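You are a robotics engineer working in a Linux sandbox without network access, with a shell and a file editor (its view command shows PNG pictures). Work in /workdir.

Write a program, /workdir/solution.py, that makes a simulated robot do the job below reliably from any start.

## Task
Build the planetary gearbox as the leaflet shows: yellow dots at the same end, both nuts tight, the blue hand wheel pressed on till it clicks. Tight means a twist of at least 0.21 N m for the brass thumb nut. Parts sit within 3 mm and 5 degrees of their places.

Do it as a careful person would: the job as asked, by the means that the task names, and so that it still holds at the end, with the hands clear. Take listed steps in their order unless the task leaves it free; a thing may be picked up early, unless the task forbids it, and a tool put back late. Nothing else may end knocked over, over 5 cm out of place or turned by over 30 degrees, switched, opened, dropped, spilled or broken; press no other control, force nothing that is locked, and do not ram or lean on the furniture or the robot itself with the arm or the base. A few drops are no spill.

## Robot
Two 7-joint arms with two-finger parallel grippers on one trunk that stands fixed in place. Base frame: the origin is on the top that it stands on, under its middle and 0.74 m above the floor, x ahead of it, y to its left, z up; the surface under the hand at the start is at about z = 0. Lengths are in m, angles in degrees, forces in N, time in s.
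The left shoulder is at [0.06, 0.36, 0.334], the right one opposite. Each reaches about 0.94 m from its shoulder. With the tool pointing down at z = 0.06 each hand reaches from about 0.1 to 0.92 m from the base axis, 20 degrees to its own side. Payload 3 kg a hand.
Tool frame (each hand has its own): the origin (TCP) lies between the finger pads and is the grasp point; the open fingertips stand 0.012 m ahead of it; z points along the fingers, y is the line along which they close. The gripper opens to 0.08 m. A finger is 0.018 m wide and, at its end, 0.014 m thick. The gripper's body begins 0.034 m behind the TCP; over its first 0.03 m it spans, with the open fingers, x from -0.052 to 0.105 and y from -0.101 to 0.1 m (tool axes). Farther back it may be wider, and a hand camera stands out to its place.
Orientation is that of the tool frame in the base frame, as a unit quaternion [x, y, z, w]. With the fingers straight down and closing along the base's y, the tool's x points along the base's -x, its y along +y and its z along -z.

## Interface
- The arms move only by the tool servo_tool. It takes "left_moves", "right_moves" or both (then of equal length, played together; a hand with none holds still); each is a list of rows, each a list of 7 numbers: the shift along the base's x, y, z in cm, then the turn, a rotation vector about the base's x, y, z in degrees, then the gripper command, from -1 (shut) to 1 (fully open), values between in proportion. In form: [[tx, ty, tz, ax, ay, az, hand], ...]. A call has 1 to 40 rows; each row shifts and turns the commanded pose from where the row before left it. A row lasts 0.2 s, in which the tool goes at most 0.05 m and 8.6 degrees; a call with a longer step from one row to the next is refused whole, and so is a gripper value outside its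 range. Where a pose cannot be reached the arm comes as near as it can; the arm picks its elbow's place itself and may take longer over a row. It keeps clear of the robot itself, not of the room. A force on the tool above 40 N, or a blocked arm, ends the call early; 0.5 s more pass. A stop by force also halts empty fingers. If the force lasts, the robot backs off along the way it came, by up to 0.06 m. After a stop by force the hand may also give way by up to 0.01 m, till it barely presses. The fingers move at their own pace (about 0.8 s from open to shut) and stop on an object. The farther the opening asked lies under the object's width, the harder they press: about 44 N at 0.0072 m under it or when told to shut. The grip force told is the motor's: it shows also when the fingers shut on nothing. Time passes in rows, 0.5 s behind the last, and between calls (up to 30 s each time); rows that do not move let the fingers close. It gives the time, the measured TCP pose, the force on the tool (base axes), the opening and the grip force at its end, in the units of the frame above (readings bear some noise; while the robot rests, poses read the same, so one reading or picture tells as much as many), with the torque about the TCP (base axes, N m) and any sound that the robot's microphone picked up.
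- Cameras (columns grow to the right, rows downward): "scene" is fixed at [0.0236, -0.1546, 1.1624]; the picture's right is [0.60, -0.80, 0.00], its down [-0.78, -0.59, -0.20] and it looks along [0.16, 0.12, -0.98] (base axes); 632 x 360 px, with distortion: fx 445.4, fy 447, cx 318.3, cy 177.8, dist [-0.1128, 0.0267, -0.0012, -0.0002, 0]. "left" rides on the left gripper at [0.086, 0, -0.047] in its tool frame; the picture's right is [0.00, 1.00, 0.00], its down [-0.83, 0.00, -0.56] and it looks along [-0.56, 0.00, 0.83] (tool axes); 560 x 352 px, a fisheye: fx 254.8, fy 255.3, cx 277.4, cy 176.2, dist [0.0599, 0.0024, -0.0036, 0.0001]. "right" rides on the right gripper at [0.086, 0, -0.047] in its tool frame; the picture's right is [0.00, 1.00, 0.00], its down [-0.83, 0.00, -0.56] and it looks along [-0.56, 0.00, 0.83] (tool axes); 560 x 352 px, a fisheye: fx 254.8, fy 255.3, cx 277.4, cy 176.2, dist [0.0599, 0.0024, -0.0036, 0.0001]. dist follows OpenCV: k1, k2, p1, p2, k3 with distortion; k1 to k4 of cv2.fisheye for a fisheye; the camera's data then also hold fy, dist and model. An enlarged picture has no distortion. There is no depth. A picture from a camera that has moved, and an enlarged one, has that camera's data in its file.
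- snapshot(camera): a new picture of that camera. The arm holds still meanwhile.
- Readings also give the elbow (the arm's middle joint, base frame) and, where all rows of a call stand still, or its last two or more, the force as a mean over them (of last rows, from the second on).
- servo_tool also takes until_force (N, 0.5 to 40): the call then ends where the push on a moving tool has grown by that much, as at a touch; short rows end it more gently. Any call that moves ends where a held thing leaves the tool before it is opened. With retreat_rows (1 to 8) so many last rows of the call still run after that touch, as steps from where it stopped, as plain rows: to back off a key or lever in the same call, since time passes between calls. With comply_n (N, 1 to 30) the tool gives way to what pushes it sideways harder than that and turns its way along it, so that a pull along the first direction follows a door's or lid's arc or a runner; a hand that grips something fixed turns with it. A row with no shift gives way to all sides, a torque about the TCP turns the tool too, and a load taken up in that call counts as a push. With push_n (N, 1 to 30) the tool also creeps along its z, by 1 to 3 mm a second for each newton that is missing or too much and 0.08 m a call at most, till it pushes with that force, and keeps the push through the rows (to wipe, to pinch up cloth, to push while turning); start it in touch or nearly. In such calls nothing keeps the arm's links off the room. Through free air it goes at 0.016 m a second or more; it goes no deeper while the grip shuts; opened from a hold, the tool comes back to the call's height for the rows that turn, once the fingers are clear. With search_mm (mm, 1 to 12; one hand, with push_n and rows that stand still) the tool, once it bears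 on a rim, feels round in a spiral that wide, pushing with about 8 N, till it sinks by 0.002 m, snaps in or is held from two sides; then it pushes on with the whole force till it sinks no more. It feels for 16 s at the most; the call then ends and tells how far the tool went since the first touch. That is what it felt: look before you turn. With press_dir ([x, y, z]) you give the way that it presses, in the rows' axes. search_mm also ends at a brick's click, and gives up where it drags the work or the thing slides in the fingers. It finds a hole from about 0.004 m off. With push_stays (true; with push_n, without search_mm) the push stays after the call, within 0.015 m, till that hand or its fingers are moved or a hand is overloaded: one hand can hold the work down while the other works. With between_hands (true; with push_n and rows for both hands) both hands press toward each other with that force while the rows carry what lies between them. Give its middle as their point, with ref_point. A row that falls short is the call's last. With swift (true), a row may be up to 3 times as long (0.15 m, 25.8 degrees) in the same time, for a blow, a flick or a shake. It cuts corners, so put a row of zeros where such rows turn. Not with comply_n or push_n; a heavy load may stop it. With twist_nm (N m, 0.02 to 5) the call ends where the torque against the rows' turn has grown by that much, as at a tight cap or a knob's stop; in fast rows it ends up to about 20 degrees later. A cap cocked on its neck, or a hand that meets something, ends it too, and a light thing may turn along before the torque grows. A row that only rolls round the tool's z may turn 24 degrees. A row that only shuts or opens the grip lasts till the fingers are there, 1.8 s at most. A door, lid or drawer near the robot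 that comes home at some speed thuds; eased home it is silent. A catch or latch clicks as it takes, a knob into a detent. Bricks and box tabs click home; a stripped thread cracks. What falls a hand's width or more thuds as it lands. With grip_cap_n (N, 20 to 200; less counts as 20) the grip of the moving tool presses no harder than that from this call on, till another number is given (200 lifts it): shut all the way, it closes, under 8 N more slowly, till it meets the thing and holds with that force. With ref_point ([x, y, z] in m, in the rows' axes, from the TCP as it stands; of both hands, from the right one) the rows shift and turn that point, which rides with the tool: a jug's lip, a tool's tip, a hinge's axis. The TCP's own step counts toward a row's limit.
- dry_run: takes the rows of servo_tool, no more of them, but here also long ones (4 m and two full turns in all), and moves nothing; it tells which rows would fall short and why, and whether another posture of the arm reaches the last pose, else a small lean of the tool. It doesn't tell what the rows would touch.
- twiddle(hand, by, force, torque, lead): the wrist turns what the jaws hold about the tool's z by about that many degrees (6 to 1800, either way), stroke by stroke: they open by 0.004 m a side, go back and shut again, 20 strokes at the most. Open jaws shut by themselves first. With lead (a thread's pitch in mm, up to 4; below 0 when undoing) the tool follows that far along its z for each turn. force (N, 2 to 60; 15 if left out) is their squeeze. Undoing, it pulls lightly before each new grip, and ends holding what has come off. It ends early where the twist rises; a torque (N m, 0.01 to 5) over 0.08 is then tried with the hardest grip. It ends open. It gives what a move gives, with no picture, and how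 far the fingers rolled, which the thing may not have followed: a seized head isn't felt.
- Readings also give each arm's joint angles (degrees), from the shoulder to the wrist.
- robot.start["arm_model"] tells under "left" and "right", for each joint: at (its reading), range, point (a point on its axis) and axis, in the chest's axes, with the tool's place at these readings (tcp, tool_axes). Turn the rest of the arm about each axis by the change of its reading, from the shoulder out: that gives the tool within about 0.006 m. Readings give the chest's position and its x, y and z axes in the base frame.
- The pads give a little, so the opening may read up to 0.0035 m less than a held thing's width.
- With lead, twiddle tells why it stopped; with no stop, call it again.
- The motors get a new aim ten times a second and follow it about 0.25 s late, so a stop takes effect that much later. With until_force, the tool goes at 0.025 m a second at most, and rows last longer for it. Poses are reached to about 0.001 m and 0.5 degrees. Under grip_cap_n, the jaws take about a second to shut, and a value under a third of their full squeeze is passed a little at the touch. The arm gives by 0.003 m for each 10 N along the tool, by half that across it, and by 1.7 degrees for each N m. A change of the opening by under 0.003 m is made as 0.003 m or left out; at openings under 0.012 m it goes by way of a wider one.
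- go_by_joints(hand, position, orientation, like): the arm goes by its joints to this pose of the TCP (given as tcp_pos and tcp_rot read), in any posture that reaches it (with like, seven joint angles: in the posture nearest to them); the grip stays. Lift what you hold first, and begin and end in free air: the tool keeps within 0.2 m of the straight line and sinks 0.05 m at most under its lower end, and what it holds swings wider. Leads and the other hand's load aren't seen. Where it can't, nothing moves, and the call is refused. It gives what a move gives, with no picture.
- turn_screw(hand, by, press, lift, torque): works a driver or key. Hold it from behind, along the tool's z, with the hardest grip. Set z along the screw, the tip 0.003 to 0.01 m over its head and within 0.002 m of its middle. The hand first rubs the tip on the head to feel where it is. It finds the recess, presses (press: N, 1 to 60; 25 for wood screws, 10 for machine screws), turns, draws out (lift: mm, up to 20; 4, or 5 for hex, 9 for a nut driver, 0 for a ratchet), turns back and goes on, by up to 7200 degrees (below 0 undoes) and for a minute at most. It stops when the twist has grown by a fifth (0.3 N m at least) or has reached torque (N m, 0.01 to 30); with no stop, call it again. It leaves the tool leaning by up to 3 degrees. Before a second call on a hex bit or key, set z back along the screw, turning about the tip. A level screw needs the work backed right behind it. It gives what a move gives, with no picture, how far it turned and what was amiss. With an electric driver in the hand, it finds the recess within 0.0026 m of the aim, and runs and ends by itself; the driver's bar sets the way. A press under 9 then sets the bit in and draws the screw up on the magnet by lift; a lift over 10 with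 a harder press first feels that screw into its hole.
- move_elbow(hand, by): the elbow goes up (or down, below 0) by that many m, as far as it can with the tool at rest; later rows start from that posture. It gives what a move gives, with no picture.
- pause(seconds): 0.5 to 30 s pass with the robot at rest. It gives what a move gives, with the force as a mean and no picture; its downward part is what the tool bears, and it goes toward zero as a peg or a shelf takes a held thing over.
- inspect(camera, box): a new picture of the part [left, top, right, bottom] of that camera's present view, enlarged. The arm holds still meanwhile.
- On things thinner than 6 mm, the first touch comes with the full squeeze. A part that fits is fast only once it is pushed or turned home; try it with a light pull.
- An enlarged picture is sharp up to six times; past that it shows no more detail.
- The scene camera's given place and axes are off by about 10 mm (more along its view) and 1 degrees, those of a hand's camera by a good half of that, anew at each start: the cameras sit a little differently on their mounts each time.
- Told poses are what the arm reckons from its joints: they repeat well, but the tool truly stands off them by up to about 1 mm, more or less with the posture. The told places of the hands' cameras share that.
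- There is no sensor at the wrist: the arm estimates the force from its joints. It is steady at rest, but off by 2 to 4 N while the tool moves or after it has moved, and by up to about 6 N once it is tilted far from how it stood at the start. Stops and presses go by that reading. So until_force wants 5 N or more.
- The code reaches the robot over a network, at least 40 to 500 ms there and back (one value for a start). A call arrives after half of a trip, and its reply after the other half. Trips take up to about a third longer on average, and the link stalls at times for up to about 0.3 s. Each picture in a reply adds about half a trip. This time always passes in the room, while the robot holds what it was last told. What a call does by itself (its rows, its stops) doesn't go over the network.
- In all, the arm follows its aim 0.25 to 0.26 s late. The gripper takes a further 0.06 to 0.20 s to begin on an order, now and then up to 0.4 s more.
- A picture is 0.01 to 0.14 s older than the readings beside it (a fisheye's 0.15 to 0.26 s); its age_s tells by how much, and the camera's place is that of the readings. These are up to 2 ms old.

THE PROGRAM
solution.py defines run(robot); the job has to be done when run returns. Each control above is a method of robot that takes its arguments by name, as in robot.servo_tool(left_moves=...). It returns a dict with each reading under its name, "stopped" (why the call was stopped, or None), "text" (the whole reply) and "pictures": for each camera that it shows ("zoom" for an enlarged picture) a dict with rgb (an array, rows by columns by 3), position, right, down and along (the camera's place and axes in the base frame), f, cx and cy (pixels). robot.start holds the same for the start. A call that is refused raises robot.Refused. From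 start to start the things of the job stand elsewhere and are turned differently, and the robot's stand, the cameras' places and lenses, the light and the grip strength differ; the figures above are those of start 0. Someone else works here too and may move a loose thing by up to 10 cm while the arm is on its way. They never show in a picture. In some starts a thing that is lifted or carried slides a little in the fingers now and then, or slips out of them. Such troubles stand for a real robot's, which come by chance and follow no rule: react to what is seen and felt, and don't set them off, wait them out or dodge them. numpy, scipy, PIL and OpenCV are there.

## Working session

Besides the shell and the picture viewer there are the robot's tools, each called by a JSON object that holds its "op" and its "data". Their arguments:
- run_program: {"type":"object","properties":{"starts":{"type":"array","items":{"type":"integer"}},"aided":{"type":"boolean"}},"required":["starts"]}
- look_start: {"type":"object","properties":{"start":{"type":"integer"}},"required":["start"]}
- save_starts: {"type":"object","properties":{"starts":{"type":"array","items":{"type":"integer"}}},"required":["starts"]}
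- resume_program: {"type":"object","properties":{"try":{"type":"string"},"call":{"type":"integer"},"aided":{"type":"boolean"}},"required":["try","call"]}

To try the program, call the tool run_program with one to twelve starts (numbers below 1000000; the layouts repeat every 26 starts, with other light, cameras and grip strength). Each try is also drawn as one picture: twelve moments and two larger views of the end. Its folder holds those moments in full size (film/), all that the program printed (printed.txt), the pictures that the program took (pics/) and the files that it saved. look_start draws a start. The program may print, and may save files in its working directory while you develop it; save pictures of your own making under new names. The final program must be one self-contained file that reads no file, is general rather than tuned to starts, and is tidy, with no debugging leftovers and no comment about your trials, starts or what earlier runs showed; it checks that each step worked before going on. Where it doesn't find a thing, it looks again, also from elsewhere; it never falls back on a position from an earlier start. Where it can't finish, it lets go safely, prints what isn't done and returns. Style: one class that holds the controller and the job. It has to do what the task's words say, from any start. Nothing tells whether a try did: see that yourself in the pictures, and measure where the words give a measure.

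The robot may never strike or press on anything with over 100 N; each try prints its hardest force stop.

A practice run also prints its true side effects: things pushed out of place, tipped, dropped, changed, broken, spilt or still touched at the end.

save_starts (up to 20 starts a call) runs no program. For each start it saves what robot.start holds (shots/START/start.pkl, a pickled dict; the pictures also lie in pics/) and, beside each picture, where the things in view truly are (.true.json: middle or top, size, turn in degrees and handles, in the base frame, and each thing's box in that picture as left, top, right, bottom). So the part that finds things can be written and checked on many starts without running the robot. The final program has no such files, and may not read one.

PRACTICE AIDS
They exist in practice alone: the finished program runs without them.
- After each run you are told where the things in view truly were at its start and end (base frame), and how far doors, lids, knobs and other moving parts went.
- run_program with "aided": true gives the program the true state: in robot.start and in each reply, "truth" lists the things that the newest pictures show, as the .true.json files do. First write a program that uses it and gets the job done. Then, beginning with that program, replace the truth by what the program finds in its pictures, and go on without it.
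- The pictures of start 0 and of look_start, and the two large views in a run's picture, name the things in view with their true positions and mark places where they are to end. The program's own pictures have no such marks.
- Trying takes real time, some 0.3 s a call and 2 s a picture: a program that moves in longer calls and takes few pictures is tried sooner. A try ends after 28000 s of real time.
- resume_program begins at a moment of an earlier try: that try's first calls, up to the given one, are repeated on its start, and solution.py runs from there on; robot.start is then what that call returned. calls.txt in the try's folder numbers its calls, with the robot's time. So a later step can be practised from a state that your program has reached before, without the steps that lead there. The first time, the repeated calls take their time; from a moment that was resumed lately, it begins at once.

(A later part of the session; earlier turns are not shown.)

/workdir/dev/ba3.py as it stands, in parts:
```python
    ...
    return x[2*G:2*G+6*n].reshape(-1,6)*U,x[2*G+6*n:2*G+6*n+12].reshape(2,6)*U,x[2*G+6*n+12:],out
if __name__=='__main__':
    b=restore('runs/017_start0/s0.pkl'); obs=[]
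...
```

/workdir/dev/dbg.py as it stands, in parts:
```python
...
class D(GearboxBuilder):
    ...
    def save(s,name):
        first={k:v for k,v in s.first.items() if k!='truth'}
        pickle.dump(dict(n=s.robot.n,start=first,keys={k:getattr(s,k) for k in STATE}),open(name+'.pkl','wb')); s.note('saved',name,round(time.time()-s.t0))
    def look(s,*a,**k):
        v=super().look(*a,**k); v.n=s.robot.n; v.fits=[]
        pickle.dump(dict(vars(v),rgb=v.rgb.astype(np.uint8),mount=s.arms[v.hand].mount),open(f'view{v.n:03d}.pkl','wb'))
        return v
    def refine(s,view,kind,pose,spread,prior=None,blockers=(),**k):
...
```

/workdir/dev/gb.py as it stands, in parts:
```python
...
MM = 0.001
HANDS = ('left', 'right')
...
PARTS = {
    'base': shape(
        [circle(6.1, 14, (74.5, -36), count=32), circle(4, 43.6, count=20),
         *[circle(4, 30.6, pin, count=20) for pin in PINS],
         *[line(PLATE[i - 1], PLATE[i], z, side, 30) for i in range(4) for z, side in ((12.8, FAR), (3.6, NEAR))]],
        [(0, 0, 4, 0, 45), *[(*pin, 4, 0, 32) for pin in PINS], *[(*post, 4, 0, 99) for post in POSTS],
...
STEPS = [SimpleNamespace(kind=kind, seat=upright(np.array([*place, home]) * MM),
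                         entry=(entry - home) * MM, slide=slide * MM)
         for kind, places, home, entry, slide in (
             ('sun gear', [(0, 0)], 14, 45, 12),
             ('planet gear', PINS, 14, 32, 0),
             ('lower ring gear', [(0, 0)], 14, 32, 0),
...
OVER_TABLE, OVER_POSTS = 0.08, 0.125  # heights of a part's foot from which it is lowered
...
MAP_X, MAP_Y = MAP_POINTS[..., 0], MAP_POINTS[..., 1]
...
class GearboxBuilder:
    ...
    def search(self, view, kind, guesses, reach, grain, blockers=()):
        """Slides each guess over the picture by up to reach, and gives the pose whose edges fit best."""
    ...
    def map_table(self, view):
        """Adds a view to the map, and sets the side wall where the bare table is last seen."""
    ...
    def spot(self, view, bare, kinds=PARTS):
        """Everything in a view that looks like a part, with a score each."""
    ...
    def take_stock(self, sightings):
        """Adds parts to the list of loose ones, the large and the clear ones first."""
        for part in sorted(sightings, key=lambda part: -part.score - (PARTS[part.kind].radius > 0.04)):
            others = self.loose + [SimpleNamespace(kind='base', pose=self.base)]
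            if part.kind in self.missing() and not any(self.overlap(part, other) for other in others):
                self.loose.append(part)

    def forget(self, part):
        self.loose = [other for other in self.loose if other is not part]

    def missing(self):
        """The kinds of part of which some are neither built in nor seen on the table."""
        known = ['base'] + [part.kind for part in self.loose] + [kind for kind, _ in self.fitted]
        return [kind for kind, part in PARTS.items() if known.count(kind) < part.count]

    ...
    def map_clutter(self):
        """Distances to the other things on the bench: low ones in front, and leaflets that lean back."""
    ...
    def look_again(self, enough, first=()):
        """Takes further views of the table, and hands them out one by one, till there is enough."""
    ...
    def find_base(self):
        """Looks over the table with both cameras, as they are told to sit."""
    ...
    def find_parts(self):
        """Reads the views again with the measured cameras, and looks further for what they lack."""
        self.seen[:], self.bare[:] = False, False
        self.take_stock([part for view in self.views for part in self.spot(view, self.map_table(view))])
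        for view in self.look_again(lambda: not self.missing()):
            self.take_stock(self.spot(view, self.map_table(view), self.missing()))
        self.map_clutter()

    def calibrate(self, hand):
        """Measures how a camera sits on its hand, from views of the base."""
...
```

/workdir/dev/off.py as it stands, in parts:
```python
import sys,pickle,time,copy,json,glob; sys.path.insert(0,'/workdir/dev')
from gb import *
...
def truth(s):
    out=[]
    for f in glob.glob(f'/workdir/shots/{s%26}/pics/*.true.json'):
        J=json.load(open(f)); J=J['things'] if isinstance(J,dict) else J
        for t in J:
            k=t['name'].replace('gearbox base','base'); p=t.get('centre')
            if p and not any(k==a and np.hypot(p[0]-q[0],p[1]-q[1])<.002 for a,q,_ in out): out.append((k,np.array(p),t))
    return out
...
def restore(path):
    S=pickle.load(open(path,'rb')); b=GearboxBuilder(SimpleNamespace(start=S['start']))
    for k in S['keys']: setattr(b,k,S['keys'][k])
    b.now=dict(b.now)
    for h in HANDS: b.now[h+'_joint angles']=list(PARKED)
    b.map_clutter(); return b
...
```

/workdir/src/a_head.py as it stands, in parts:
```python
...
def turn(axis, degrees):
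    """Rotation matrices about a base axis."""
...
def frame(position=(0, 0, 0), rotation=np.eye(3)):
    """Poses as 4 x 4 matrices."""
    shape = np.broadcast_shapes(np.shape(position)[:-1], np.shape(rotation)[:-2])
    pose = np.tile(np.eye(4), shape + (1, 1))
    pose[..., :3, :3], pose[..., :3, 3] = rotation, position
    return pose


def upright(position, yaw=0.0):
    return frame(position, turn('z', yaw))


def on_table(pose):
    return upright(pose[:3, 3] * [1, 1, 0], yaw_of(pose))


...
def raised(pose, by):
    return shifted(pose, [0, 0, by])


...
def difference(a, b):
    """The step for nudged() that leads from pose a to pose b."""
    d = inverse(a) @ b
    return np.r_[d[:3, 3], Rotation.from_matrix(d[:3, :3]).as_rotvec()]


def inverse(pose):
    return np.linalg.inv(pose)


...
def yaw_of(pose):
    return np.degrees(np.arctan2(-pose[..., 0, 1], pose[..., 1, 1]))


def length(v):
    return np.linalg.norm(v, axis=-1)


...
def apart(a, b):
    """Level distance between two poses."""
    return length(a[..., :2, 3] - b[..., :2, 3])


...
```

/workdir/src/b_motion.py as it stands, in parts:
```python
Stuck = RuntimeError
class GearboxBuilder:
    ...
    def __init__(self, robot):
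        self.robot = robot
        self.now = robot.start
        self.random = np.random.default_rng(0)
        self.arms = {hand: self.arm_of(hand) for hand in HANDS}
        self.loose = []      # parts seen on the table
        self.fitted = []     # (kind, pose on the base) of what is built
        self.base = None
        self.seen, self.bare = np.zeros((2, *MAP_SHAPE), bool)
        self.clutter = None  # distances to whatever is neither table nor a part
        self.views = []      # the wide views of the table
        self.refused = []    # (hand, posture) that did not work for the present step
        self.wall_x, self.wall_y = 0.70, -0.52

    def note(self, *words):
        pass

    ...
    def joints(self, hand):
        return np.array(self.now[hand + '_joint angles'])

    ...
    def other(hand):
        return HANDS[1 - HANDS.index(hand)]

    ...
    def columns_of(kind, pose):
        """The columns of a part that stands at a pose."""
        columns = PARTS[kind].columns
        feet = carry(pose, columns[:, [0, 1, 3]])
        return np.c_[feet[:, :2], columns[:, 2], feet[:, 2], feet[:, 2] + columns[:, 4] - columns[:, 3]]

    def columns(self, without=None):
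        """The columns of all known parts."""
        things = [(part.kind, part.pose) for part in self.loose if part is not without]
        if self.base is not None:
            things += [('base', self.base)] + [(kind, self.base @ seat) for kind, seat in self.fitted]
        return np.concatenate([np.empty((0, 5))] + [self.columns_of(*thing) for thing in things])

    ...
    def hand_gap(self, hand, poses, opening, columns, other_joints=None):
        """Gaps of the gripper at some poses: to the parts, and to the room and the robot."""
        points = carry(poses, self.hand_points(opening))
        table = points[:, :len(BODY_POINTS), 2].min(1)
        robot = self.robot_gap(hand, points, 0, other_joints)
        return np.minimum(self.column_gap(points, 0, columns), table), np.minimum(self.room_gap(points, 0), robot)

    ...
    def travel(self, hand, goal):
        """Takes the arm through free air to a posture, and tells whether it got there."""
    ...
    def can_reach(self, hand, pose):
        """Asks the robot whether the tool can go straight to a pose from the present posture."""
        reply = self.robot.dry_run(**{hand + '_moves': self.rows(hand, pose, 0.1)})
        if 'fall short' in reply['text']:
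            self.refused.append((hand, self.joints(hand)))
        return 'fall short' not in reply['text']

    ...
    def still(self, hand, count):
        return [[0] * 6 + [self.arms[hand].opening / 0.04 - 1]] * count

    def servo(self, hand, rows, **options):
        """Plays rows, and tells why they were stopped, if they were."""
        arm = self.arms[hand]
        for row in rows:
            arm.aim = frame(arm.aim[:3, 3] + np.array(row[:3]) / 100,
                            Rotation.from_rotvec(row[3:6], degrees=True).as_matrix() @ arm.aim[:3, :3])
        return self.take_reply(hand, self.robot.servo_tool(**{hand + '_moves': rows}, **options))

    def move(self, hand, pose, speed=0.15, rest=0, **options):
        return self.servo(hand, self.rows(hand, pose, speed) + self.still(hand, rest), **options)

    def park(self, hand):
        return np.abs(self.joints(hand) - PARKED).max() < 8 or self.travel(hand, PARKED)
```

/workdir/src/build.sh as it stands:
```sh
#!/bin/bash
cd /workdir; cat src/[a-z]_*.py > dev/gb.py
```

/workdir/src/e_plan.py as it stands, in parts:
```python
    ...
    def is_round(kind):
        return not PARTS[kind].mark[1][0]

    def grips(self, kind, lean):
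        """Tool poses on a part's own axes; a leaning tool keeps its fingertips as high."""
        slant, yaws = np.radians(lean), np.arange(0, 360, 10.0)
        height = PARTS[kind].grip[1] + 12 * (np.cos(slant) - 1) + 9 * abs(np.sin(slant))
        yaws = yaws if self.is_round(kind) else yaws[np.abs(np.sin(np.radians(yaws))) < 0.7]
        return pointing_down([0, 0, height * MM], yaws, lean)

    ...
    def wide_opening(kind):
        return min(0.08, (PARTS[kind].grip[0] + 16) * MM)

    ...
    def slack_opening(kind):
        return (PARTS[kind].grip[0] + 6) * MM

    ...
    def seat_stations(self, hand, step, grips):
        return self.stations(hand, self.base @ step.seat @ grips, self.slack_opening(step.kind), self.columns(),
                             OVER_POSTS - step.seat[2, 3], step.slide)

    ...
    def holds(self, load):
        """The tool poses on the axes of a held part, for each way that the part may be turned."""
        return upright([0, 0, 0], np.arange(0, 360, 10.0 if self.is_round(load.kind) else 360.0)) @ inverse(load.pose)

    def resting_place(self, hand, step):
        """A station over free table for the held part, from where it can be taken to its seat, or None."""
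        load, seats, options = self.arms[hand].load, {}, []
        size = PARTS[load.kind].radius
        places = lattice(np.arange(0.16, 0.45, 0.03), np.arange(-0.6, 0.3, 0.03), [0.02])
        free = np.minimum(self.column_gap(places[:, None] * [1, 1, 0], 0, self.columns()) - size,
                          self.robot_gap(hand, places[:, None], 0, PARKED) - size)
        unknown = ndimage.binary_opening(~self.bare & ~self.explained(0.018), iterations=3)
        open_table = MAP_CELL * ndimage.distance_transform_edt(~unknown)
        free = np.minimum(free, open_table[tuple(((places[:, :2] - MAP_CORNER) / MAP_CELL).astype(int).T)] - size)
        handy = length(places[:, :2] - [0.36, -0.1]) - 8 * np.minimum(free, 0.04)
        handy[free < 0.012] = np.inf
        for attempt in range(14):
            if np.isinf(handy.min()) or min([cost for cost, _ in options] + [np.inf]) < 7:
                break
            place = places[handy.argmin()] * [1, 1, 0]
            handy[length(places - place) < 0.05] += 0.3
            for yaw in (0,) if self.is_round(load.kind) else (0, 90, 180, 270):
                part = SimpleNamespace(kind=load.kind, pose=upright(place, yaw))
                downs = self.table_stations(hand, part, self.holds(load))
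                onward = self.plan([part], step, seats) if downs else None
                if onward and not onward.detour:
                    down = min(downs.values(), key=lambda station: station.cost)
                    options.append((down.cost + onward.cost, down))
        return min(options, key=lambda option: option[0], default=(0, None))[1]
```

```bash
cd /workdir; cat > src/f_handle.py <<'E'

    # ------------------------------------------------------------ taking and setting down

    def set_opening(self, hand, opening):
        self.arms[hand].opening = opening
        self.servo(hand, self.still(hand, 1))

    def grips_part(self, hand, kind):
        return -3.6 * MM < self.now[hand + '_width'] - PARTS[kind].grip[0] * MM < 1 * MM

    def rise(self, hand, height):
        """Takes the tool straight up to a height."""
        arm = self.arms[hand]
        return self.move(hand, raised(arm.aim, max(height - arm.aim[2, 3], 0.0)), 0.1, rest=1)

    def push(self, hand, force, seconds, rows=(), **options):
        """Pushes straight down, giving way sideways."""
        rows = list(rows) or self.still(hand, int(np.clip(seconds / 0.2, 2, 35)))
        stopped = self.servo(hand, rows, push_n=force, press_dir=[0, 0, -1], **(options or {'comply_n': 2}))
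        self.arms[hand].aim = self.tool(hand)
        return stopped

    def let_go(self, hand, opening, height):
        self.arms[hand].load = None
        self.set_opening(hand, opening)
        self.rise(hand, height)

    def look_closely(self, hand, part):
        """Measures a loose part from the hand over it, and tells whether it is there."""
        size = PARTS[part.kind]
        view = self.look(hand, part.pose[:3, 3] + [0, 0, size.height / 2], size.radius + 0.025)
        yaws = np.zeros(1) if self.is_round(part.kind) else np.arange(-8, 9, 2.0)
        blockers = [self.columns(without=part)]
        pose = self.search(view, part.kind, part.pose @ upright([0, 0, 0], yaws), 0.015, 0.6 * MM, blockers)
        fit = self.refine(view, part.kind, pose, (0.005, 0.005, 0.0003, 0.2, 0.2, 4 if len(yaws) > 1 else 0.01), blockers=blockers)
        self.note('close', part.kind, (fit.pose - part.pose)[:3, 3] * 1000, fit.support)
        if fit.support > 0.4:
            part.pose = on_table(fit.pose)
        return fit.support > 0.4

    def pick(self, plan):
        """Takes a part up from the table, if it is there and the hand gets at it."""
        hand, part, arm = plan.hand, plan.part, self.arms[plan.hand]
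        opening = self.wide_opening(part.kind)
        self.park(self.other(hand))
        if not self.travel(hand, plan.joints):
            return
        self.set_opening(hand, opening)
        if not self.look_closely(hand, part):
            self.lose(part)
            return
        tool = part.pose @ plan.grip
        if min(self.hand_gap(hand, tool[None], opening, self.columns(without=part))) < 0.5 * MM or not self.can_reach(hand, tool):
            return
        stopped = self.move(hand, raised(tool, 0.03), 0.1) or self.move(hand, tool, 0.025, until_force=9)
        self.note('at grip', (self.tool(hand) - tool)[:3, 3] * 1000, stopped)
        if length((self.tool(hand) - tool)[:3, 3]) > 2 * MM:
            self.refused.append((hand, plan.joints))
            self.rise(hand, tool[2, 3] + OVER_TABLE)
            return
        self.set_opening(hand, 0.0)
        self.note('gripped', self.now[hand + '_width'] * 1000, self.now[hand + '_grasp_force'], self.now[hand + '_force'])
        if not self.grips_part(hand, part.kind):
            self.let_go(hand, opening, tool[2, 3] + OVER_TABLE)
            return
        held = inverse(self.tool(hand)) @ part.pose
        held[1, 3] = 0
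        arm.load = SimpleNamespace(kind=part.kind, pose=held, detour=plan.detour)
        self.forget(part)
        self.rise(hand, tool[2, 3] + OVER_TABLE)

    def lose(self, part):
        """Strikes a part off the list, and keeps where to look for it first."""
        self.forget(part)
        self.last_seen = [part.pose[:3, 3] * [1, 1, 0]]

    def still_holds(self, hand):
        """Whether the part is still in the fingers; if not, the hand opens."""
        arm = self.arms[hand]
        if self.grips_part(hand, arm.load.kind):
            return True
        self.note('LOST', self.now[hand + '_width'])
        self.lose(SimpleNamespace(pose=self.tool(hand)))
        self.let_go(hand, self.wide_opening(arm.load.kind), 0.14)
        return False

    def measure_load(self, hand):
        """Measures how the part sits in the fingers, and gives how far that is from what was thought."""
        load = self.arms[hand].load
        held = self.tool(hand) @ load.pose
        size = PARTS[load.kind]
        view = self.look(hand, held[:3, 3] + [0, 0, size.height / 2], size.radius + 0.012)
        yaw = 0.01 if self.is_round(load.kind) else 1.5
        pose = self.search(view, load.kind, [held], 0.004, 0.4 * MM)
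        fit = self.refine(view, load.kind, pose, (0.002, 0.002, 0.0005, 1, 1, yaw), prior=held)
        self.note('in hand', difference(held, fit.pose) * [1000, 1000, 1000, 57, 57, 57], fit.support)
        load.pose = inverse(view.tool) @ fit.pose
        return length(difference(held, fit.pose) * [1, 1, 1, 0.04, 0.04, 0.04])

    def set_down(self, hand, step):
        """Sets the held part on free table, to take it again in a better way."""
        load = self.arms[hand].load
        down = self.resting_place(hand, step)
        if down is None:
            raise Stuck(f'there is no way to take the {load.kind} to its place')
        load.pose = inverse(down.tool) @ down.part.pose
        if not self.travel(hand, down.joints) or not self.still_holds(hand):
            return
        self.servo(hand, self.still(hand, 1))
        self.measure_load(hand)
        goal = down.part.pose @ inverse(load.pose)
        if not self.can_reach(hand, goal):
            return
        self.move(hand, raised(goal, 0.015), 0.1)
        self.move(hand, raised(goal, -0.004), 0.01, until_force=6)
        if self.still_holds(hand):
            self.loose.append(down.part)
            self.let_go(hand, self.wide_opening(load.kind), goal[2, 3] + OVER_TABLE)

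    # ------------------------------------------------------------ building

    def measure_base(self, hand):
        """Measures the base from the hand over it, and tells whether it is where it was."""
        load = self.arms[hand].load
        view = self.look(hand, self.base[:3, 3] + [0, 0, 0.012], 0.13)
        blockers = [self.columns_of(kind, self.base @ seat) for kind, seat in self.fitted]
        if load:
            blockers.append(self.columns_of(load.kind, view.tool @ load.pose))
        pose = self.search(view, 'base', self.base @ upright([0, 0, 0], np.arange(-4, 5, 1.0)), 0.012, 1 * MM, blockers)
        fit = self.refine(view, 'base', pose, (0.003, 0.003, 0.0005, 0.15, 0.15, 2), blockers=blockers, width=2 * MM)
        self.note('base', difference(self.base, fit.pose) * [1000, 1000, 1000, 57, 57, 57], fit.support)
        if fit.support > 0.5:
            self.base = on_table(fit.pose)
        return fit.support > 0.5

    def line_up(self, hand, step):
        """Brings the held part just over its place; gives its station there, or None."""
        load = self.arms[hand].load
        stations = {} if load.detour else self.seat_stations(hand, step, self.holds(load))
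        if not stations:
            self.set_down(hand, step)
            return None
        station = min(stations.values(), key=lambda station: station.cost)
        self.note('station', station.cost, station.stop * 1000, station.joints.round())
        load.pose = inverse(station.tool) @ self.base @ step.seat
        if not self.travel(hand, station.joints) or self.servo(hand, self.still(hand, 1)) or not self.still_holds(hand):
            return None
        before = self.base
        slid = self.measure_load(hand)
        if not self.measure_base(hand):
            raise Stuck('the base is gone')
        station.tool = self.base @ step.seat @ inverse(load.pose)
        if slid > 3 * MM or apart(before, self.base) > 3 * MM or not self.can_reach(hand, raised(station.tool, station.stop)):
            return None
        self.move(hand, raised(station.tool, step.entry + 0.004), 0.08, rest=2)
        return station

    def height_over(self, hand, station):
        return (self.tool(hand) - station.tool)[2, 3]

    def report(self, hand, station, name):
        self.note(name, np.r_[(self.tool(hand) - station.tool)[:3, 3] * 1000, difference(station.tool, self.tool(hand))[3:] * 57.3],
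                  self.now[hand + '_force'], self.now[hand + '_wrist_torque'], self.now[hand + '_width'] * 1000)

    def rocking(self, hand, kind, angle):
        """Rows that turn the tool to and fro about the upright, where it has room."""
        tool, (row,) = self.tool(hand), self.still(hand, 1)
        turned = frame(tool[:3, 3], turn('z', [angle, -angle]) @ tool[:3, :3])
        free = np.minimum(*self.hand_gap(hand, turned, PARTS[kind].grip[0] * MM, self.columns())) > 1 * MM
        return [[*row[:5], side * way * angle / 4, row[6]] for side in np.array([1, -1])[free] for way in [1] * 4 + [-1] * 4]

    def lower(self, hand, step, station):
        """Lets a part down over its pin or posts, and tells whether it went all the way."""
        stalls = 0
        while stalls < 5 and self.grips_part(hand, step.kind):
            height = self.height_over(hand, station)
            entered = height < step.entry - 4 * MM
            if stalls and entered:
                self.push(hand, 4 + 2 * stalls, 2, self.rocking(hand, step.kind, 12 if self.is_round(step.kind) else 1))
            elif stalls == 1:
                self.push(hand, 8, 1, search_mm=3)
            elif stalls:
                return False
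            elif entered and station.stop:
                self.move(hand, raised(self.tool(hand), station.stop - height), 0.015, until_force=15, comply_n=2)
                self.arms[hand].aim = self.tool(hand)
            else:
                self.push(hand, 6, 1.2 if station.stop else height / 0.011 + 0.6)
            self.report(hand, station, f'down{stalls}')
            if self.height_over(hand, station) < station.stop + 1.3 * MM:
                return True
            stalls = stalls + 1 if height - self.height_over(hand, station) < 1.5 * MM else 0
        return False

    def sits_home(self, hand, step):
        """Whether a picture shows the part in its seat."""
        seat, size = self.base @ step.seat, PARTS[step.kind]
        view = self.look(hand, seat[:3, 3] + [0, 0, size.height / 2], size.radius + 0.03)
        fit = self.refine(view, step.kind, seat, (0.001, 0.001, 0.003, 1, 1, 0.01 if self.is_round(step.kind) else 1))
        self.note('seated', difference(seat, fit.pose) * [1000, 1000, 1000, 57, 57, 57], fit.support)
        return True

    def place(self, hand, step):
        """Puts the held part in its seat, and tells whether that is done."""
        station = self.line_up(hand, step)
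        if station is None:
            return False
        self.report(hand, station, 'above')
        clear = station.tool[2, 3] - step.seat[2, 3] + OVER_POSTS
        if not self.lower(hand, step, station):
            self.rise(hand, clear)
            return False
        self.let_go(hand, self.slack_opening(step.kind), clear)
        return self.sits_home(hand, step)

    # ------------------------------------------------------------ the job

    def fetch(self, step):
        """Takes up a part for a step, looking for one first if need be."""
        for view in self.look_again(lambda: step.kind not in self.missing(), self.last_seen):
            self.take_stock(self.spot(view, self.map_table(view), self.missing()))
        parts = sorted((part for part in self.loose if part.kind == step.kind), key=lambda part: apart(part.pose, self.base))
        if not parts:
            raise Stuck(f'a {step.kind} was not found')
        plan = self.plan(parts, step, {})
        if plan is None:
            raise Stuck(f'no hand can get at a {step.kind}')
        self.note('PLAN', step.kind, plan.hand, plan.cost, plan.detour, plan.part.pose[:2, 3] * 1000, plan.joints.round())
        self.pick(plan)

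    def build(self, step):
        self.refused = []
        for attempt in range(16):
            hand = next((hand for hand in HANDS if self.arms[hand].load and self.still_holds(hand)), None)
            if hand is None:
                self.fetch(step)
            elif self.place(hand, step):
                self.fitted.append((step.kind, step.seat))
                return
        raise Stuck(f'the {step.kind} would not go on')
E
python - <<'E'
p='src/e_plan.py'; s=open(p).read()
s=s.replace("                    options.append((down.cost","                    down.part = part\n                    options.append((down.cost")
open(p,'w').write(s)
p='src/b_motion.py'; s=open(p).read()
s=s.replace("        self.refused = []    #","        self.last_seen = []  # where a part went missing\n        self.refused = []    #")
open(p,'w').write(s)
E
bash src/build.sh
cat > dev/job.py <<'E'
import sys; sys.path.insert(0,'/workdir/dev')
from dbg import *
def survey(b):
    b.park('right'); b.park('left')
    b.find_base()
    for hand in ('right','left'):
        b.calibrate(hand); b.note('base',b.base[:3,3]*1000,yaw_of(b.base))
    b.find_parts(); b.note(b.missing(),b.wall_y)
    b.save('s0')
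def steps(b,last=19):
    for i in range(len(b.fitted),last):
        b.build(STEPS[i]); b.save(f's{i+1}')
E
cat > solution.py <<'E'
import sys; sys.path.insert(0,'/workdir/dev')
from job import *
def run(robot):
    b=D(robot); survey(b); steps(b,16)
E
cat > dev/plantest.py <<'E'
import sys; sys.path.insert(0,'/workdir/dev')
from off import *
def synth(s):
    b=restore('runs/027_start0/s6.pkl'); b.fitted=[]; b.loose=[]; b.bare[:]=True; b.bare[MAP_X>.52]=False; b.wall_y=-.9
    for k,p,t in truth(s):
        k=k.replace('brass ','')
        if k=='base': b.base=upright(p*[1,1,0],t['yaw'])
        else:
            P=upright(p*[1,1,0],t['yaw'])
            if 'bridge' in k: P=P@upright([-.004,0,0])
            b.loose.append(SimpleNamespace(kind=k,pose=P))
    b.bare[(MAP_X>.52)&(np.abs(MAP_Y-b.base[1,3])>.21)]=True
    b.map_clutter(); return b
def simulate(b,verbose=False):
    out=[]
    for step in STEPS[len(b.fitted):]:
        parts=sorted((p for p in b.loose if p.kind==step.kind),key=lambda p:apart(p.pose,b.base)); t=time.time()
        if not parts:
            c=[min([v.cost for v in b.seat_stations(h,step,b.grips(step.kind,0)).values()],default=99) for h in HANDS]
            out.append(f'({min(c):.1f})')
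        else:
            pl=b.plan(parts,step,{})
            if pl is None: out.append(f'NONE:{step.kind}{[p.pose[:2,3].round(2).tolist() for p in parts]}'); b.forget(parts[0])
            else:
                lean=np.degrees(np.arccos(-pl.grip[2,2])); b.forget(pl.part); tag=f'{pl.hand[0]}{pl.cost:.1f}'+(f'/{lean:.0f}' if lean>1 else '')
                if pl.detour:
                    b.arms[pl.hand].load=SimpleNamespace(kind=step.kind,pose=inverse(pl.grip)); d=b.resting_place(pl.hand,step); b.arms[pl.hand].load=None
                    tag+='D' if d else f'D-FAIL:{step.kind}'
                out.append(tag+(f'[{time.time()-t:.0f}s]' if time.time()-t>6 else ''))
        b.fitted.append((step.kind,step.seat))
    return out
if __name__=='__main__':
    for s in map(int,sys.argv[1:]): print(s,*simulate(synth(s)),flush=True)
E
(OMP_NUM_THREADS=1 python dev/plantest.py $(seq 0 25) > /tmp/plan.txt 2>&1 &)
```

```text
(no output)
```

{"op": "run_program", "data": {"starts": [0], "aided": true}}

```text
start 0: the program crashed; ended at 606 s after 407 calls; force stops 0; side effects: pg bridge2 is still touched; pg sun does not stay where it was left; pg spacer2 does not stay where it was left; pg ring1 does not stay where it was left; pg planet2 does not stay where it was left; pg planet1 does not stay where it was left; picture: runs/028_start0/film.png
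truly, at the start (base frame, m): gearbox base middle [0.322, -0.176, 0.049], turned -95.0 degrees; sun gear middle [0.148, -0.177, 0.01], turned -163.0 degrees; planet gear middle [0.146, -0.106, 0.01], turned 93.0 degrees; planet gear middle [0.082, 0.112, 0.01], turned 41.0 degrees; planet gear middle [0.113, 0.231, 0.01], turned -78.0 degrees; planet gear middle [0.236, 0.016, 0.01], turned 73.0 degrees; planet gear middle [0.205, 0.101, 0.01], turned -20.0 degrees; planet gear middle [0.285, 0.104, 0.01], turned -113.0 degrees; lower ring gear middle [0.429, 0.053, 0.032], turned -1.0 degrees; upper ring gear middle [0.434, -0.533, 0.027], turned 29.0 degrees; pin bridge middle [0.443, -0.113, 0.013], turned -86.0 degrees; bearing bridge middle [0.447, -0.318, 0.004], turned 105.0 degrees; spacer sleeve middle [0.182, -0.552, 0.013], turned -77.0 degrees; spacer sleeve middle [0.361, -0.369, 0.013], turned 50.0 degrees; spacer sleeve middle [0.203, -0.507, 0.013], turned -124.0 degrees; spacer sleeve middle [0.147, -0.253, 0.013], turned -114.0 degrees
truly, at the end (base frame, m): gearbox base middle [0.321, -0.173, 0.073], turned -104.0 degrees; sun gear middle [0.326, -0.17, 0.048], turned -172.0 degrees; planet gear middle [0.319, -0.196, 0.044], turned 119.0 degrees; planet gear middle [0.346, -0.167, 0.085], turned -7.0 degrees; planet gear middle [0.301, -0.155, 0.079], turned -56.0 degrees; planet gear middle [0.351, -0.163, 0.052], turned 142.0 degrees; planet gear middle [0.313, -0.2, 0.076], turned 135.0 degrees; planet gear middle [0.307, -0.152, 0.047], turned -73.0 degrees; lower ring gear middle [0.322, -0.173, 0.069], turned -17.0 degrees; upper ring gear middle [0.318, -0.176, 0.097], turned 76.0 degrees; pin bridge middle [0.32, -0.177, 0.075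], turned -104.0 degrees; bearing bridge middle [0.321, -0.18, 0.129], turned -100.0 degrees; spacer sleeve middle [0.34, -0.111, 0.059], turned -103.0 degrees; spacer sleeve middle [0.308, -0.238, 0.04], turned 67.0 degrees; spacer sleeve middle [0.303, -0.241, 0.072], turned -97.0 degrees; spacer sleeve middle [0.335, -0.115, 0.092], turned 124.0 degrees
Traceback (most recent call last):
  File "solution.py", line 4, in run
    b=D(robot); survey(b); steps(b,16)
                           ~~~~~^^^^^^
  File "/workdir/dev/job.py", line 12, in steps
    b.build(STEPS[i]); b.save(f's{i+1}')
    ~~~~~~~^^^^^^^^^^
  File "/workdir/dev/gb.py", line 1409, in build
    elif self.place(hand, step):
         ~~~~~~~~~~^^^^^^^^^^^^
  File "/workdir/dev/gb.py", line 1377, in place
    station = self.line_up(hand, step)
  File "/workdir/dev/gb.py", line 1323, in line_up
    raise Stuck('the base is gone')
RuntimeError: the base is gone
```

```bash
cd /workdir; cat /tmp/plan.txt; grep -v "saved\|at grip\|station\|above" runs/028_start0/log.txt | cut -c1-135
```

```text
0 l2.6 l2.0 l2.4 l3.1 l0.7 r5.2/15 r7.3/15[6s] l1.8 l3.6 r4.0 r7.2/30 r2.7 r6.1/15 l7.8/30 r4.5/15 (0.8) (0.6) (0.6) (0.6)
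1 l3.3 r3.5 r2.3 l3.0 l0.8 l3.8 l4.6 l1.8 r2.6 r1.7 r3.1 r3.2/15 r4.4 l7.5/30 r2.9 (0.8) (0.6) (0.7) (0.6)
2 r3.6 l2.2 l3.4 r3.9 l0.7 l3.3 l3.4 l2.5 r3.2 r3.1/15 r7.4/30 r1.3 r3.7 l7.4/30 r2.9 (0.8) (0.6) (0.7) (0.6)
3 l5.4/15 l4.0/15[6s] l5.0 l6.0[7s] l2.3 l9.4D-FAIL:spacer sleeve[109s] l4.4 l2.9 l4.5/15 l5.9/15 r8.1/15 r7.2/30 l8.0/30[7s] l9.3/30 l3.3 (1.9) (99.0) (1.3) (1.7)
4 r4.4 l2.3 l2.7 r3.4 l0.9 l3.4 l3.5 l2.0 l4.0 r1.7 r3.2 r2.2 l1.9 r1.3 r2.5 (0.8) (0.6) (0.6) (0.6)
5 l2.4 l1.6 l2.7 l2.2 l0.7 l3.4 l5.3/15 l1.8 l2.5 l2.4 l5.3/15 r2.6/15 l7.3/30 (0.8) l2.5 l2.3 (0.6) (0.6) (0.6)
6 r2.4 r2.0 r2.0 r2.8 l1.0 l3.7 r4.3 l2.5 l3.7 l5.2/15 r4.8/15 r3.9 (0.6) (0.9) r2.8 l1.5 r3.2 (0.6) (0.7)
7 r3.3 r1.6 r2.9 r3.2 l2.0 l4.6 l6.5/15 l3.3 l5.3/15 r5.5/15 r9.0/30 r2.3 l4.8 l4.1/15 r2.8 (1.5) (0.7) (1.4) (1.2)
8 l2.4 l1.5 l2.6 l2.2 l0.8 l4.3 r5.5/15 l1.8 l3.6 l3.8 l3.5/15 r3.1/15 r7.2/15 NONE:spacer sleeve[[0.18, -0.33]] r4.9/15 (0.8) (1.4) (0.6) (0.6)
9 r3.6 r2.9 r2.2 r2.1 l2.4 r5.3[6s] l3.9 l3.1 l4.8 l5.2/15 r5.4/15 r1.1 l3.2 l1.9 r2.8 (1.4) (1.3) (0.7) (1.2)
10 r2.3 r2.1 r2.1 r2.8 l1.8 l3.8 r3.9 l2.2 r3.1 r4.1/15 NONE:planet gear[[0.18, 0.32]] r1.6 r5.4/15 l3.9/15 r2.4 (0.8) (0.6) (0.6) (0.6)
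11 l2.4 l2.1 l2.8 l3.4 l0.7 l3.4 l3.3 l1.8 l3.7 l3.8/15 l5.2/15 r2.6/15 l1.7 r3.8/15 l3.1 (0.8) (0.6) (0.6) (0.6)
12 l3.0 l2.3 l3.0 l2.5 l0.7 l3.3 l3.9 l2.4 l4.0 r6.8/30 r8.3/30 r2.8/15 l1.1 r4.0/15 l2.6 (0.8) (0.6) (0.6) (0.6)
13 l3.8 l1.5 r3.3 l2.5 l0.7 l3.7 l3.5 l2.4 l3.6 r3.1 l5.3/15 r3.2 l2.3 l4.2/15 l1.9 (0.8) (0.6) (0.6) (0.6)
14 l3.3 l2.4 r2.6 r3.8 r1.9 l3.6 l3.8 l1.8 l5.4/15 r4.8/15 r4.9/15 r3.3 l1.8 r5.4/15 r2.8 (0.8) (0.6) (0.6) (0.6)
15 l3.5 l2.1 l2.5 l3.5 l0.7 r5.4/15 r8.7/15 l2.0 l4.2/15 l3.3/15 l5.4/15 r2.6/15 NONE:spacer sleeve[[0.16, -0.3], [0.12, -0.48]] NONE:spacer sleeve[[0.12, -0.48]] r3.7/15 (0.8) (0.7) (0.7) (0.6)
16 l2.7 l1.6 r3.1 l3.3/15 l1.0 l3.3 l3.7 l2.1 r2.7 r2.2 r5.2/15 r2.7 r1.3 l3.3/15 r3.8 (0.8) (0.7) (0.9) (0.6)
17 l3.9/15 l2.9 r2.6 r4.1 l1.0 l3.4 l4.2 l1.8 r3.9/15 r2.9 NONE:planet gear[[0.09, -0.0]] r1.8 l1.9 l5.9/15 l2.3 (0.8) (0.6) (0.6) (0.6)
18 l7.4/15 l2.7 l4.3/15[12s] l4.2 l2.1 l3.7 l7.0/15[8s] l3.9 l2.8 l4.1/15 l4.1/15 r7.9/30 r7.4/30[7s] r9.5D-FAIL:spacer sleeve[77s] r9.8/15D (3.3) (0.9) (99.0) (2.2)
19 l2.5 l1.9 l2.0 l1.8 l0.7 r8.5/30[8s] r6.0/15 l1.8 l3.6 l3.7 l5.5/15 r3.4/15 l8.3/30 NONE:spacer sleeve[[0.16, -0.26]] l2.8 (0.8) (0.8) (0.6) (0.6)
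20 l3.3 l3.0 r2.4 r3.6 l1.1 l3.3 l4.2 l1.8 l3.3/15 r2.2 r7.3/30 r2.8 l2.9/15 (1.1) r3.5 l4.4 (0.6) (0.7) (0.6)
21 l3.5 l3.8 l4.5 r4.0/15 l1.0 l3.3 l3.9 l2.2 l5.3/15 r5.3/15 r6.5/15 r2.8/15 r5.5/15 NONE:spacer sleeve[[0.07, -0.05]] l2.3 (0.8) (0.6) (0.6) (0.6)
22 r5.0/15 l2.5 l2.9 l3.7/15 l0.8 l3.3 l4.0 l2.0 l3.9 l5.2/15 r4.2/15 r2.7/15 r2.8 l2.8 l2.1 (0.8) (0.7) (1.1) (0.6)
23 l4.3/15 l1.6 l2.1 l2.8 l0.8 l5.2/15 r5.4/15 l3.8 l3.8 l2.4 l5.5/15 r4.3/15 r7.0/15 NONE:spacer sleeve[[0.18, -0.44]] l4.8/15 (0.9) (1.3) (0.6) (0.7)
24 l3.0 l2.9 r3.8 r3.2 l0.7 l4.3 l5.1 l1.8 l3.8 r3.7 r5.0 r2.5 r3.8/15 l7.6/30 r2.9 (0.8) (0.6) (0.6) (0.6)
25 (1.9) l2.9 l4.1/15 l3.3/15 l1.0 l4.2 l3.8 l2.0 l4.7 l5.3/15 r5.0/15 r3.1/15 l2.4 r6.9/15 l2.3 l2.2 (1.2) (0.7) (0.6)
[47 69s] calib right 5 [-2.9  5.8 11.7 -6.9 19.6  2.7 -5.4  2.6 -0.  -0.  -0.2 -0.9] 0.4
[47 69s] base [ 321.68 -176.23   -0.  ] -94.62
[64 98s] calib left 5 [  4.4  -0.9 -11.1  -3.5   5.1   0.6   0.   -0.3  -0.   -0.2   0.1  -0.5] 0.7
[64 98s] base [ 321.43 -176.22   -0.  ] -94.64
[68 110s] [] -0.72
[68 110s] PLAN sun gear left 2.61 False [ 147.56 -177.55] [ 72.  21.   9. 128.  -6.  31. -25.]
[73 120s] close sun gear [0.32 0.44 0.04] 0.55
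[77 125s] gripped 14.1 43.9 [-0.5, 0.2, 1.3]
[81 129s] in hand [ 0.87  0.41 -0.1  -0.07 -0.3   0.  ] 0.73
[82 129s] base [-0.12 -0.14 -0.1  -0.03 -0.01  0.01] 0.97
[85 133s] down0 [ 0.61 -0.57 25.69  0.06 -0.07 -0.21] [3.1, -1.8, 1.4] [-0.13, 0.07, 0.27] 14.1
[86 135s] down0 [ 0.61 -0.77  9.79  0.06 -0.07 -0.21] [3.2, -1.2, 0.3] [-0.19, 0.11, 0.18] 14.1
[89 138s] seated [-0.41  0.13  1.05 -0.23  0.27 -0.  ] 0.56
[89 138s] PLAN planet gear left 2.05 False [ 145.76 -106.65] [  13.   30.   62.  139.  -48.   36. -147.]
[92 145s] close planet gear [-0.51  0.46  0.07] 0.58
[96 149s] gripped 16.3 44.3 [1.8, 0.7, 0.3]
[100 154s] in hand [-0.33 -0.26  0.09 -0.1   0.01  0.  ] 0.72
[101 154s] base [-0.01 -0.26 -0.12 -0.03  0.   -0.05] 0.88
[104 159s] down0 [ 0.17 -0.39  8.19  1.79 -0.23  0.6 ] [1.2, 0.4, 6.5] [-0.07, 0.05, 0.07] 16.3
[105 161s] down0 [ 0.07 -0.39  7.89  1.79 -0.23  0.6 ] [1.2, 0.2, 6.6] [-0.07, 0.04, 0.08] 16.3
[106 165s] down1 [-0.23  0.11  0.59  2.25  1.13  0.76] [0.8, 1.7, 6.6] [-0.18, 0.03, 0.06] 16.3
[109 168s] seated [ 0.49  0.47  1.15  0.01  0.24 -0.  ] 0.66
[109 168s] PLAN planet gear left 2.54 False [235.51  15.42] [ 63.   2.  -0. 159.   0.  19. -87.]
[112 173s] close planet gear [0.14 0.13 0.08] 0.81
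[116 178s] gripped 16.3 43.9 [1.2, 0.2, 1.1]
[121 183s] in hand [0.12 0.03 0.04 0.06 0.03 0.  ] 0.76
[122 183s] base [ 0.51  0.08 -0.43 -0.01 -0.    0.02] 0.97
[125 188s] down0 [-0.17  0.34  5.15 -0.57 -0.15 -0.31] [1.7, 0.8, 1.0] [-0.13, 0.14, 0.18] 16.3
[126 190s] down0 [ 0.13  0.14  0.25 -0.42 -0.19 -0.31] [1.2, 0.9, 3.8] [-0.11, 0.07, 0.24] 16.3
[129 193s] seated [-0.62  0.48  1.37 -0.    0.05  0.  ] 0.66
[129 193s] PLAN planet gear left 2.91 False [283.98 103.37] [ 49.  -3.  -1. 167.  -0.  17. -21.]
[132 197s] close planet gear [0.42 0.12 0.03] 0.5
[136 201s] gripped 16.3 44.0 [0.2, 1.3, 1.0]
[141 207s] in hand [ 0.19  0.14  0.05 -0.17  0.13 -0.  ] 0.64
[142 207s] base [ 0.01  0.22 -0.32  0.   -0.    0.01] 0.98
[145 212s] down0 [ 0.75 -0.27 15.75  0.59  0.35  0.01] [2.0, 4.3, 7.1] [-0.03, 0.0, 0.17] 16.3
[146 215s] down0 [0.45 0.43 5.65 0.68 0.28 0.08] [0.2, -0.2, 1.8] [0.04, 0.05, 0.24] 16.3
[147 216s] down0 [0.35 0.23 0.55 0.68 0.28 0.08] [0.9, 0.5, 0.7] [-0.05, 0.03, 0.21] 16.3
[150 219s] seated [-0.6  -0.49  1.06  0.11 -0.1  -0.  ] 0.61
[150 219s] PLAN lower ring gear left 0.4 False [428.38  53.41] [ 34.   8.   6. 142.  -2.  30.  -9.]
[153 224s] close lower ring gear [0.42 1.06 0.49] 0.88
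[157 228s] gripped 6.5 44.8 [-0.4, 1.1, 3.1]
[162 234s] in hand [ 0.18  0.17  0.51 -0.04  0.12 -0.  ] 0.81
[163 234s] base [-0.49 -0.   -0.08  0.   -0.    0.02] 0.83
[166 240s] down0 [ 0.02  0.18  0.91  0.16  0.39 -0.19] [0.1, 2.1, 1.1] [-0.41, -0.1, 0.29] 6.8
[169 243s] seated [ 0.26 -0.08  1.27  0.02 -0.22  0.  ] 0.88
[169 243s] PLAN spacer sleeve right 5.24 False [ 360.87 -369.51] [ -1.  -6.  -1. 164.  -1.  37.  -1.]
[174 256s] close spacer sleeve [-0.04  0.59  0.11] 0.78
[178 261s] gripped 16.7 44.3 [0.8, -0.7, 0.2]
[182 265s] in hand [ 0.16 -0.25  0.55  0.29  0.18  0.  ] 0.87
[183 265s] base [-0.35  0.18 -0.35 -0.   -0.08  0.05] 0.99
[186 269s] down0 [ 0.01 -0.31 84.15 -0.24 -0.04  0.12] [-2.2, -1.2, 1.0] [0.12, -0.28, -0.09] 16.7
[187 270s] down0 [-0.29 -0.41 79.75 -0.24 -0.04  0.12] [-1.8, -1.6, 0.8] [0.14, -0.24, -0.13] 16.7
[188 275s] down0 [ 0.31  0.09 21.35  0.32  1.36 -1.03] [-3.6, -2.8, 2.6] [0.04, -0.24, -0.01] 16.7
[191 277s] seated [ 0.87 -0.92  2.47 -0.03  0.16  0.  ] 0.82
[191 277s] PLAN spacer sleeve right 7.23 False [ 181.93 -552.87] [-33.   9.  -5. 154. 154. -28. -33.]
[195 291s] close spacer sleeve [0.2  0.99 0.06] 0.77
[199 295s] gripped 16.7 44.2 [0.0, -2.1, 1.5]
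[204 304s] in hand [ 0.34 -0.3  -0.08 -0.09 -0.66 -0.  ] 0.74
[205 304s] base [ 0.03 -0.87  0.13  0.04 -0.03 -0.02] 0.78
[208 307s] down0 [-0.06 -1.06 84.32  0.21 -0.2   0.15] [-1.0, -1.3, 1.0] [0.22, -0.09, -0.11] 16.7
[209 308s] down0 [ 0.44 -0.76 80.92  0.09 -0.1   0.17] [0.9, -0.5, 1.2] [0.17, -0.11, -0.06] 16.7
[210 313s] down0 [ 0.54 -0.46 23.12 -0.38  0.12  0.23] [-0.1, -0.2, 1.2] [0.17, -0.13, 0.08] 16.7
[213 316s] seated [ 0.35  1.02  0.6  -0.57  0.34 -0.  ] 0.51
[213 316s] PLAN pin bridge left 1.81 False [ 442.29 -109.  ] [ 47.  30.   4. 115.  -4.  35.   7.]
[218 328s] close pin bridge [ 0.06  0.5  -0.07] 0.79
[222 333s] gripped 63.8 44.1 [0.5, -0.1, 0.9]
[227 337s] in hand [ 0.3   0.39  0.13  0.32 -0.24 -0.17] 0.68
[228 337s] base [ 0.42  1.04 -0.13 -0.01 -0.03 -0.04] 1.0
[231 346s] down0 [ 0.08 -0.23 10.63 -0.37  1.16 -0.29] [0.7, 1.3, 1.2] [-0.16, 0.09, 0.34] 63.8
[232 348s] down0 [-0.02  0.07  3.33 -0.37  1.16 -0.29] [1.3, 1.8, 0.2] [-0.19, 0.16, 0.22] 63.8
[233 349s] down0 [-0.22 -0.23  0.03 -0.22  0.95 -0.18] [-0.6, 3.0, 6.3] [-0.22, 0.13, 0.26] 63.8
[236 352s] seated [ 0.17 -0.41 -0.15  0.16 -0.08  0.36] 0.68
[236 352s] PLAN planet gear left 3.45 False [204.1  100.68] [ 27.  15.  40. 144. 157. -26. -13.]
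[240 360s] close planet gear [-0.11  0.43  0.03] 0.53
[244 364s] gripped 16.7 43.6 [1.6, -0.3, 1.4]
[249 372s] in hand [ 0.27  0.17 -0.02  0.14  0.12  0.  ] 0.71
[250 372s] base [-0.05 -0.22 -0.17  0.01  0.01  0.01] 0.99
[253 377s] down0 [ 0.17  0.25  1.78  0.02  0.2  -0.31] [0.2, 0.6, 0.3] [-0.22, -0.05, 0.19] 16.7
[254 378s] down0 [ 0.57 -0.15 -0.42 -0.06  0.12 -0.31] [0.3, 2.5, 5.2] [-0.25, 0.08, 0.17] 16.7
[257 382s] seated [-0.57  0.29  0.49 -0.01 -0.03 -0.  ] 0.71
[257 382s] PLAN planet gear right 3.91 False [ 82.04 111.45] [  3.  74.  83. 136. -84.  73. -83.]
[264 395s] close planet gear [-0.33  0.79  0.04] 0.47
[268 399s] gripped 16.3 43.6 [-0.7, -0.9, 1.4]
[272 405s] in hand [ 0.44 -0.57  0.07 -0.29  0.   -0.  ] 0.62
[273 405s] base [-0.33 -1.21 -0.04  0.01  0.   -0.01] 0.87
[276 410s] down0 [ 0.35 -0.73  6.77  0.74  0.4  -0.01] [-0.7, -1.0, 0.0] [0.08, -0.06, 0.05] 16.3
[277 412s] down0 [ 0.25 -0.53  1.07  0.74  0.4  -0.01] [0.1, -0.2, 1.1] [0.03, -0.02, 0.07] 16.3
[280 414s] seated [-0.36  0.9   0.31 -0.44 -0.32  0.  ] 0.63
[280 414s] PLAN planet gear right 7.39 False [112.55 230.77] [ 42.  33.  41. 132.  11.  -0. -57.]
[283 420s] close planet gear [0.02 0.56 0.04] 0.45
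[287 424s] gripped 16.7 44.0 [-0.5, -0.5, 2.2]
[293 432s] in hand [ 0.12 -0.33  0.61 -0.36 -0.3   0.  ] 0.82
[294 432s] base [ 0.16  1.41  0.03  0.02 -0.01 -0.05] 1.0
[297 437s] down0 [ 0.16  0.03 13.3  -0.1  -0.09  0.12] [-0.6, -1.3, 0.5] [0.09, -0.04, -0.05] 16.7
[298 440s] down0 [-0.24 -0.37  9.2  -0.13  0.78  0.19] [-2.8, -0.3, 8.0] [-0.01, -0.15, -0.03] 16.7
[299 441s] down0 [-0.44 -0.67  9.2  -0.06  0.75  0.05] [-0.5, 0.5, 5.1] [0.0, -0.13, -0.03] 16.7
[300 445s] down1 [-0.64  0.43 -0.6   0.22  0.53 -0.11] [-4.2, 0.5, 9.0] [-0.16, -0.19, -0.08] 16.7
[303 448s] seated [ 0.03  0.06  0.22 -0.14  0.14  0.  ] 0.76
[303 448s] PLAN upper ring gear right 2.23 False [ 430.65 -531.35] [ -15.    1.  -10.  155.    0.   25. -155.]
[306 453s] close upper ring gear [ 3.05 -1.59  0.35] 0.52
[310 457s] gripped 13.7 43.9 [-0.8, -0.9, 0.2]
[314 462s] in hand [-0.35  0.28  0.27 -0.04  0.37  0.  ] 0.7
[315 462s] base [ 0.03 -0.52 -0.08 -0.    0.    0.1 ] 0.98
[318 467s] down0 [ 0.46 -0.3   6.27  0.05  0.25  0.05] [0.6, 0.3, 2.4] [-0.08, -0.11, -0.01] 13.7
[319 468s] down0 [-0.04 -0.4  -0.53  0.05  0.13  0.05] [-0.1, -1.9, 5.6] [0.23, 0.2, 0.0] 13.7
[322 471s] seated [ 0.12 -0.12  0.17  0.02 -0.02  0.  ] 0.7
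[322 471s] PLAN spacer sleeve right 6.05 False [ 202.   -506.73] [-35.   9.   7. 155. 159. -30. -19.]
[327 482s] close spacer sleeve [1.34 0.   0.12] 0.77
[331 486s] gripped 16.7 44.1 [-0.5, -0.8, 0.9]
[337 496s] in hand [ 0.24 -0.03 -0.21 -0.28 -0.17 -0.  ] 0.66
[338 496s] base [-0.15  0.27  0.04 -0.   -0.01 -0.01] 1.0
[341 504s] down0 [-0.13 -0.03 18.4  -0.23  0.72  0.05] [-0.5, -1.8, 0.7] [0.18, -0.12, -0.04] 16.3
[342 507s] down0 [-0.23 -0.03  7.9  -0.69  0.61  0.11] [-1.1, -0.1, 1.7] [0.01, -0.17, 0.05] 16.3
[343 508s] down0 [ 0.07 -0.03  2.6  -0.69  0.61  0.11] [-0.1, -0.2, 1.1] [0.01, -0.07, 0.03] 16.3
[344 510s] down0 [-0.03  0.17 -0.5  -0.69  0.61  0.11] [-0.2, -0.6, 2.3] [0.02, -0.14, 0.08] 16.3
[347 512s] seated [-0.47  0.26 -0.03 -0.27 -0.36 -0.  ] 0.84
[347 512s] PLAN spacer sleeve left 7.73 False [ 146.92 -252.6 ] [ 37.  36.  43. 124.  10.  11. -69.]
[352 523s] close spacer sleeve [0.42 0.09 0.01] 0.8
[356 527s] gripped 16.7 44.3 [0.7, 2.0, 0.5]
[362 535s] in hand [-0.47 -0.17 -0.22 -0.02  0.27  0.  ] 0.92
[363 535s] base [-1.92 -4.56  0.    0.   -0.   -3.4 ] 0.83
[366 537s] in hand [-0.06 -0.09  0.01 -0.08  0.14 -0.  ] 0.88
[367 537s] base [ 2.15  4.47 -0.05 -0.   -0.01  3.26] 1.0
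[370 539s] in hand [-0.03 -0.07 -0.01 -0.12  0.03  0.  ] 0.9
[371 539s] base [ 0.23  0.41 -0.   -0.   -0.    0.16] 1.0
[374 547s] down0 [ 0.37  0.11 -0.71 -0.21  1.24 -0.88] [-2.3, 2.6, 7.7] [0.04, 0.05, 0.06] 16.7
[377 550s] seated [ 0.31  0.5  -0.32 -0.17  0.85  0.  ] 0.79
[377 550s] PLAN bearing bridge right 4.52 False [ 448.37 -322.32] [ -1.   7.   4. 150.  15.  36.  25.]
[382 562s] close bearing bridge [ 0.18  0.72 -0.05] 0.87
[386 567s] gripped 46.7 43.8 [-0.5, -0.7, 0.9]
[391 573s] in hand [ 0.82  0.75 -0.07 -0.15  0.24 -0.29] 0.37
[392 573s] base [-0.7   0.12  0.11  0.01  0.01  0.  ] 0.97
[395 578s] down0 [-0.84  0.05 24.84  0.29  0.02 -1.03] [-3.1, -1.5, 5.5] [-0.02, 0.0, 0.11] 46.4
[396 582s] down0 [-1.94  0.05 17.94  0.22  0.08 -1.29] [-3.3, 1.1, 3.4] [-0.05, -0.02, 0.26] 46.4
[397 585s] down0 [-2.34  1.35 14.44  0.22  0.08 -1.29] [-3.0, 1.1, 4.3] [-0.04, -0.03, 0.18] 46.4
[398 587s] down0 [-2.84  1.25 13.04  0.24  0.18 -1.03] [-2.1, -0.6, 6.1] [-0.16, -0.12, 0.1] 46.4
[399 591s] down1 [-3.54  1.55 12.34  0.09  0.49 -0.64] [-0.1, -0.4, 3.1] [-0.02, -0.07, -0.09] 46.4
[400 594s] down2 [-3.94  1.65 12.04  0.15  0.18 -0.37] [-1.5, -1.8, 6.8] [-0.01, -0.12, -0.2] 46.4
[401 598s] down3 [-4.24  1.65 11.84  0.59  0.32 -0.21] [-0.5, -0.9, 9.2] [0.01, -0.19, -0.2] 46.4
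[402 602s] down4 [-4.54  1.65 11.74  0.57  0.33 -0.06] [-0.5, -0.7, 9.9] [-0.04, -0.16, -0.18] 46.4
[406 606s] in hand [ 2.89  1.75 -0.06  0.02  0.04  0.09] 0.17
[407 606s] base [-2.2  -5.76  0.    0.   -0.   -3.86] 0.09
```

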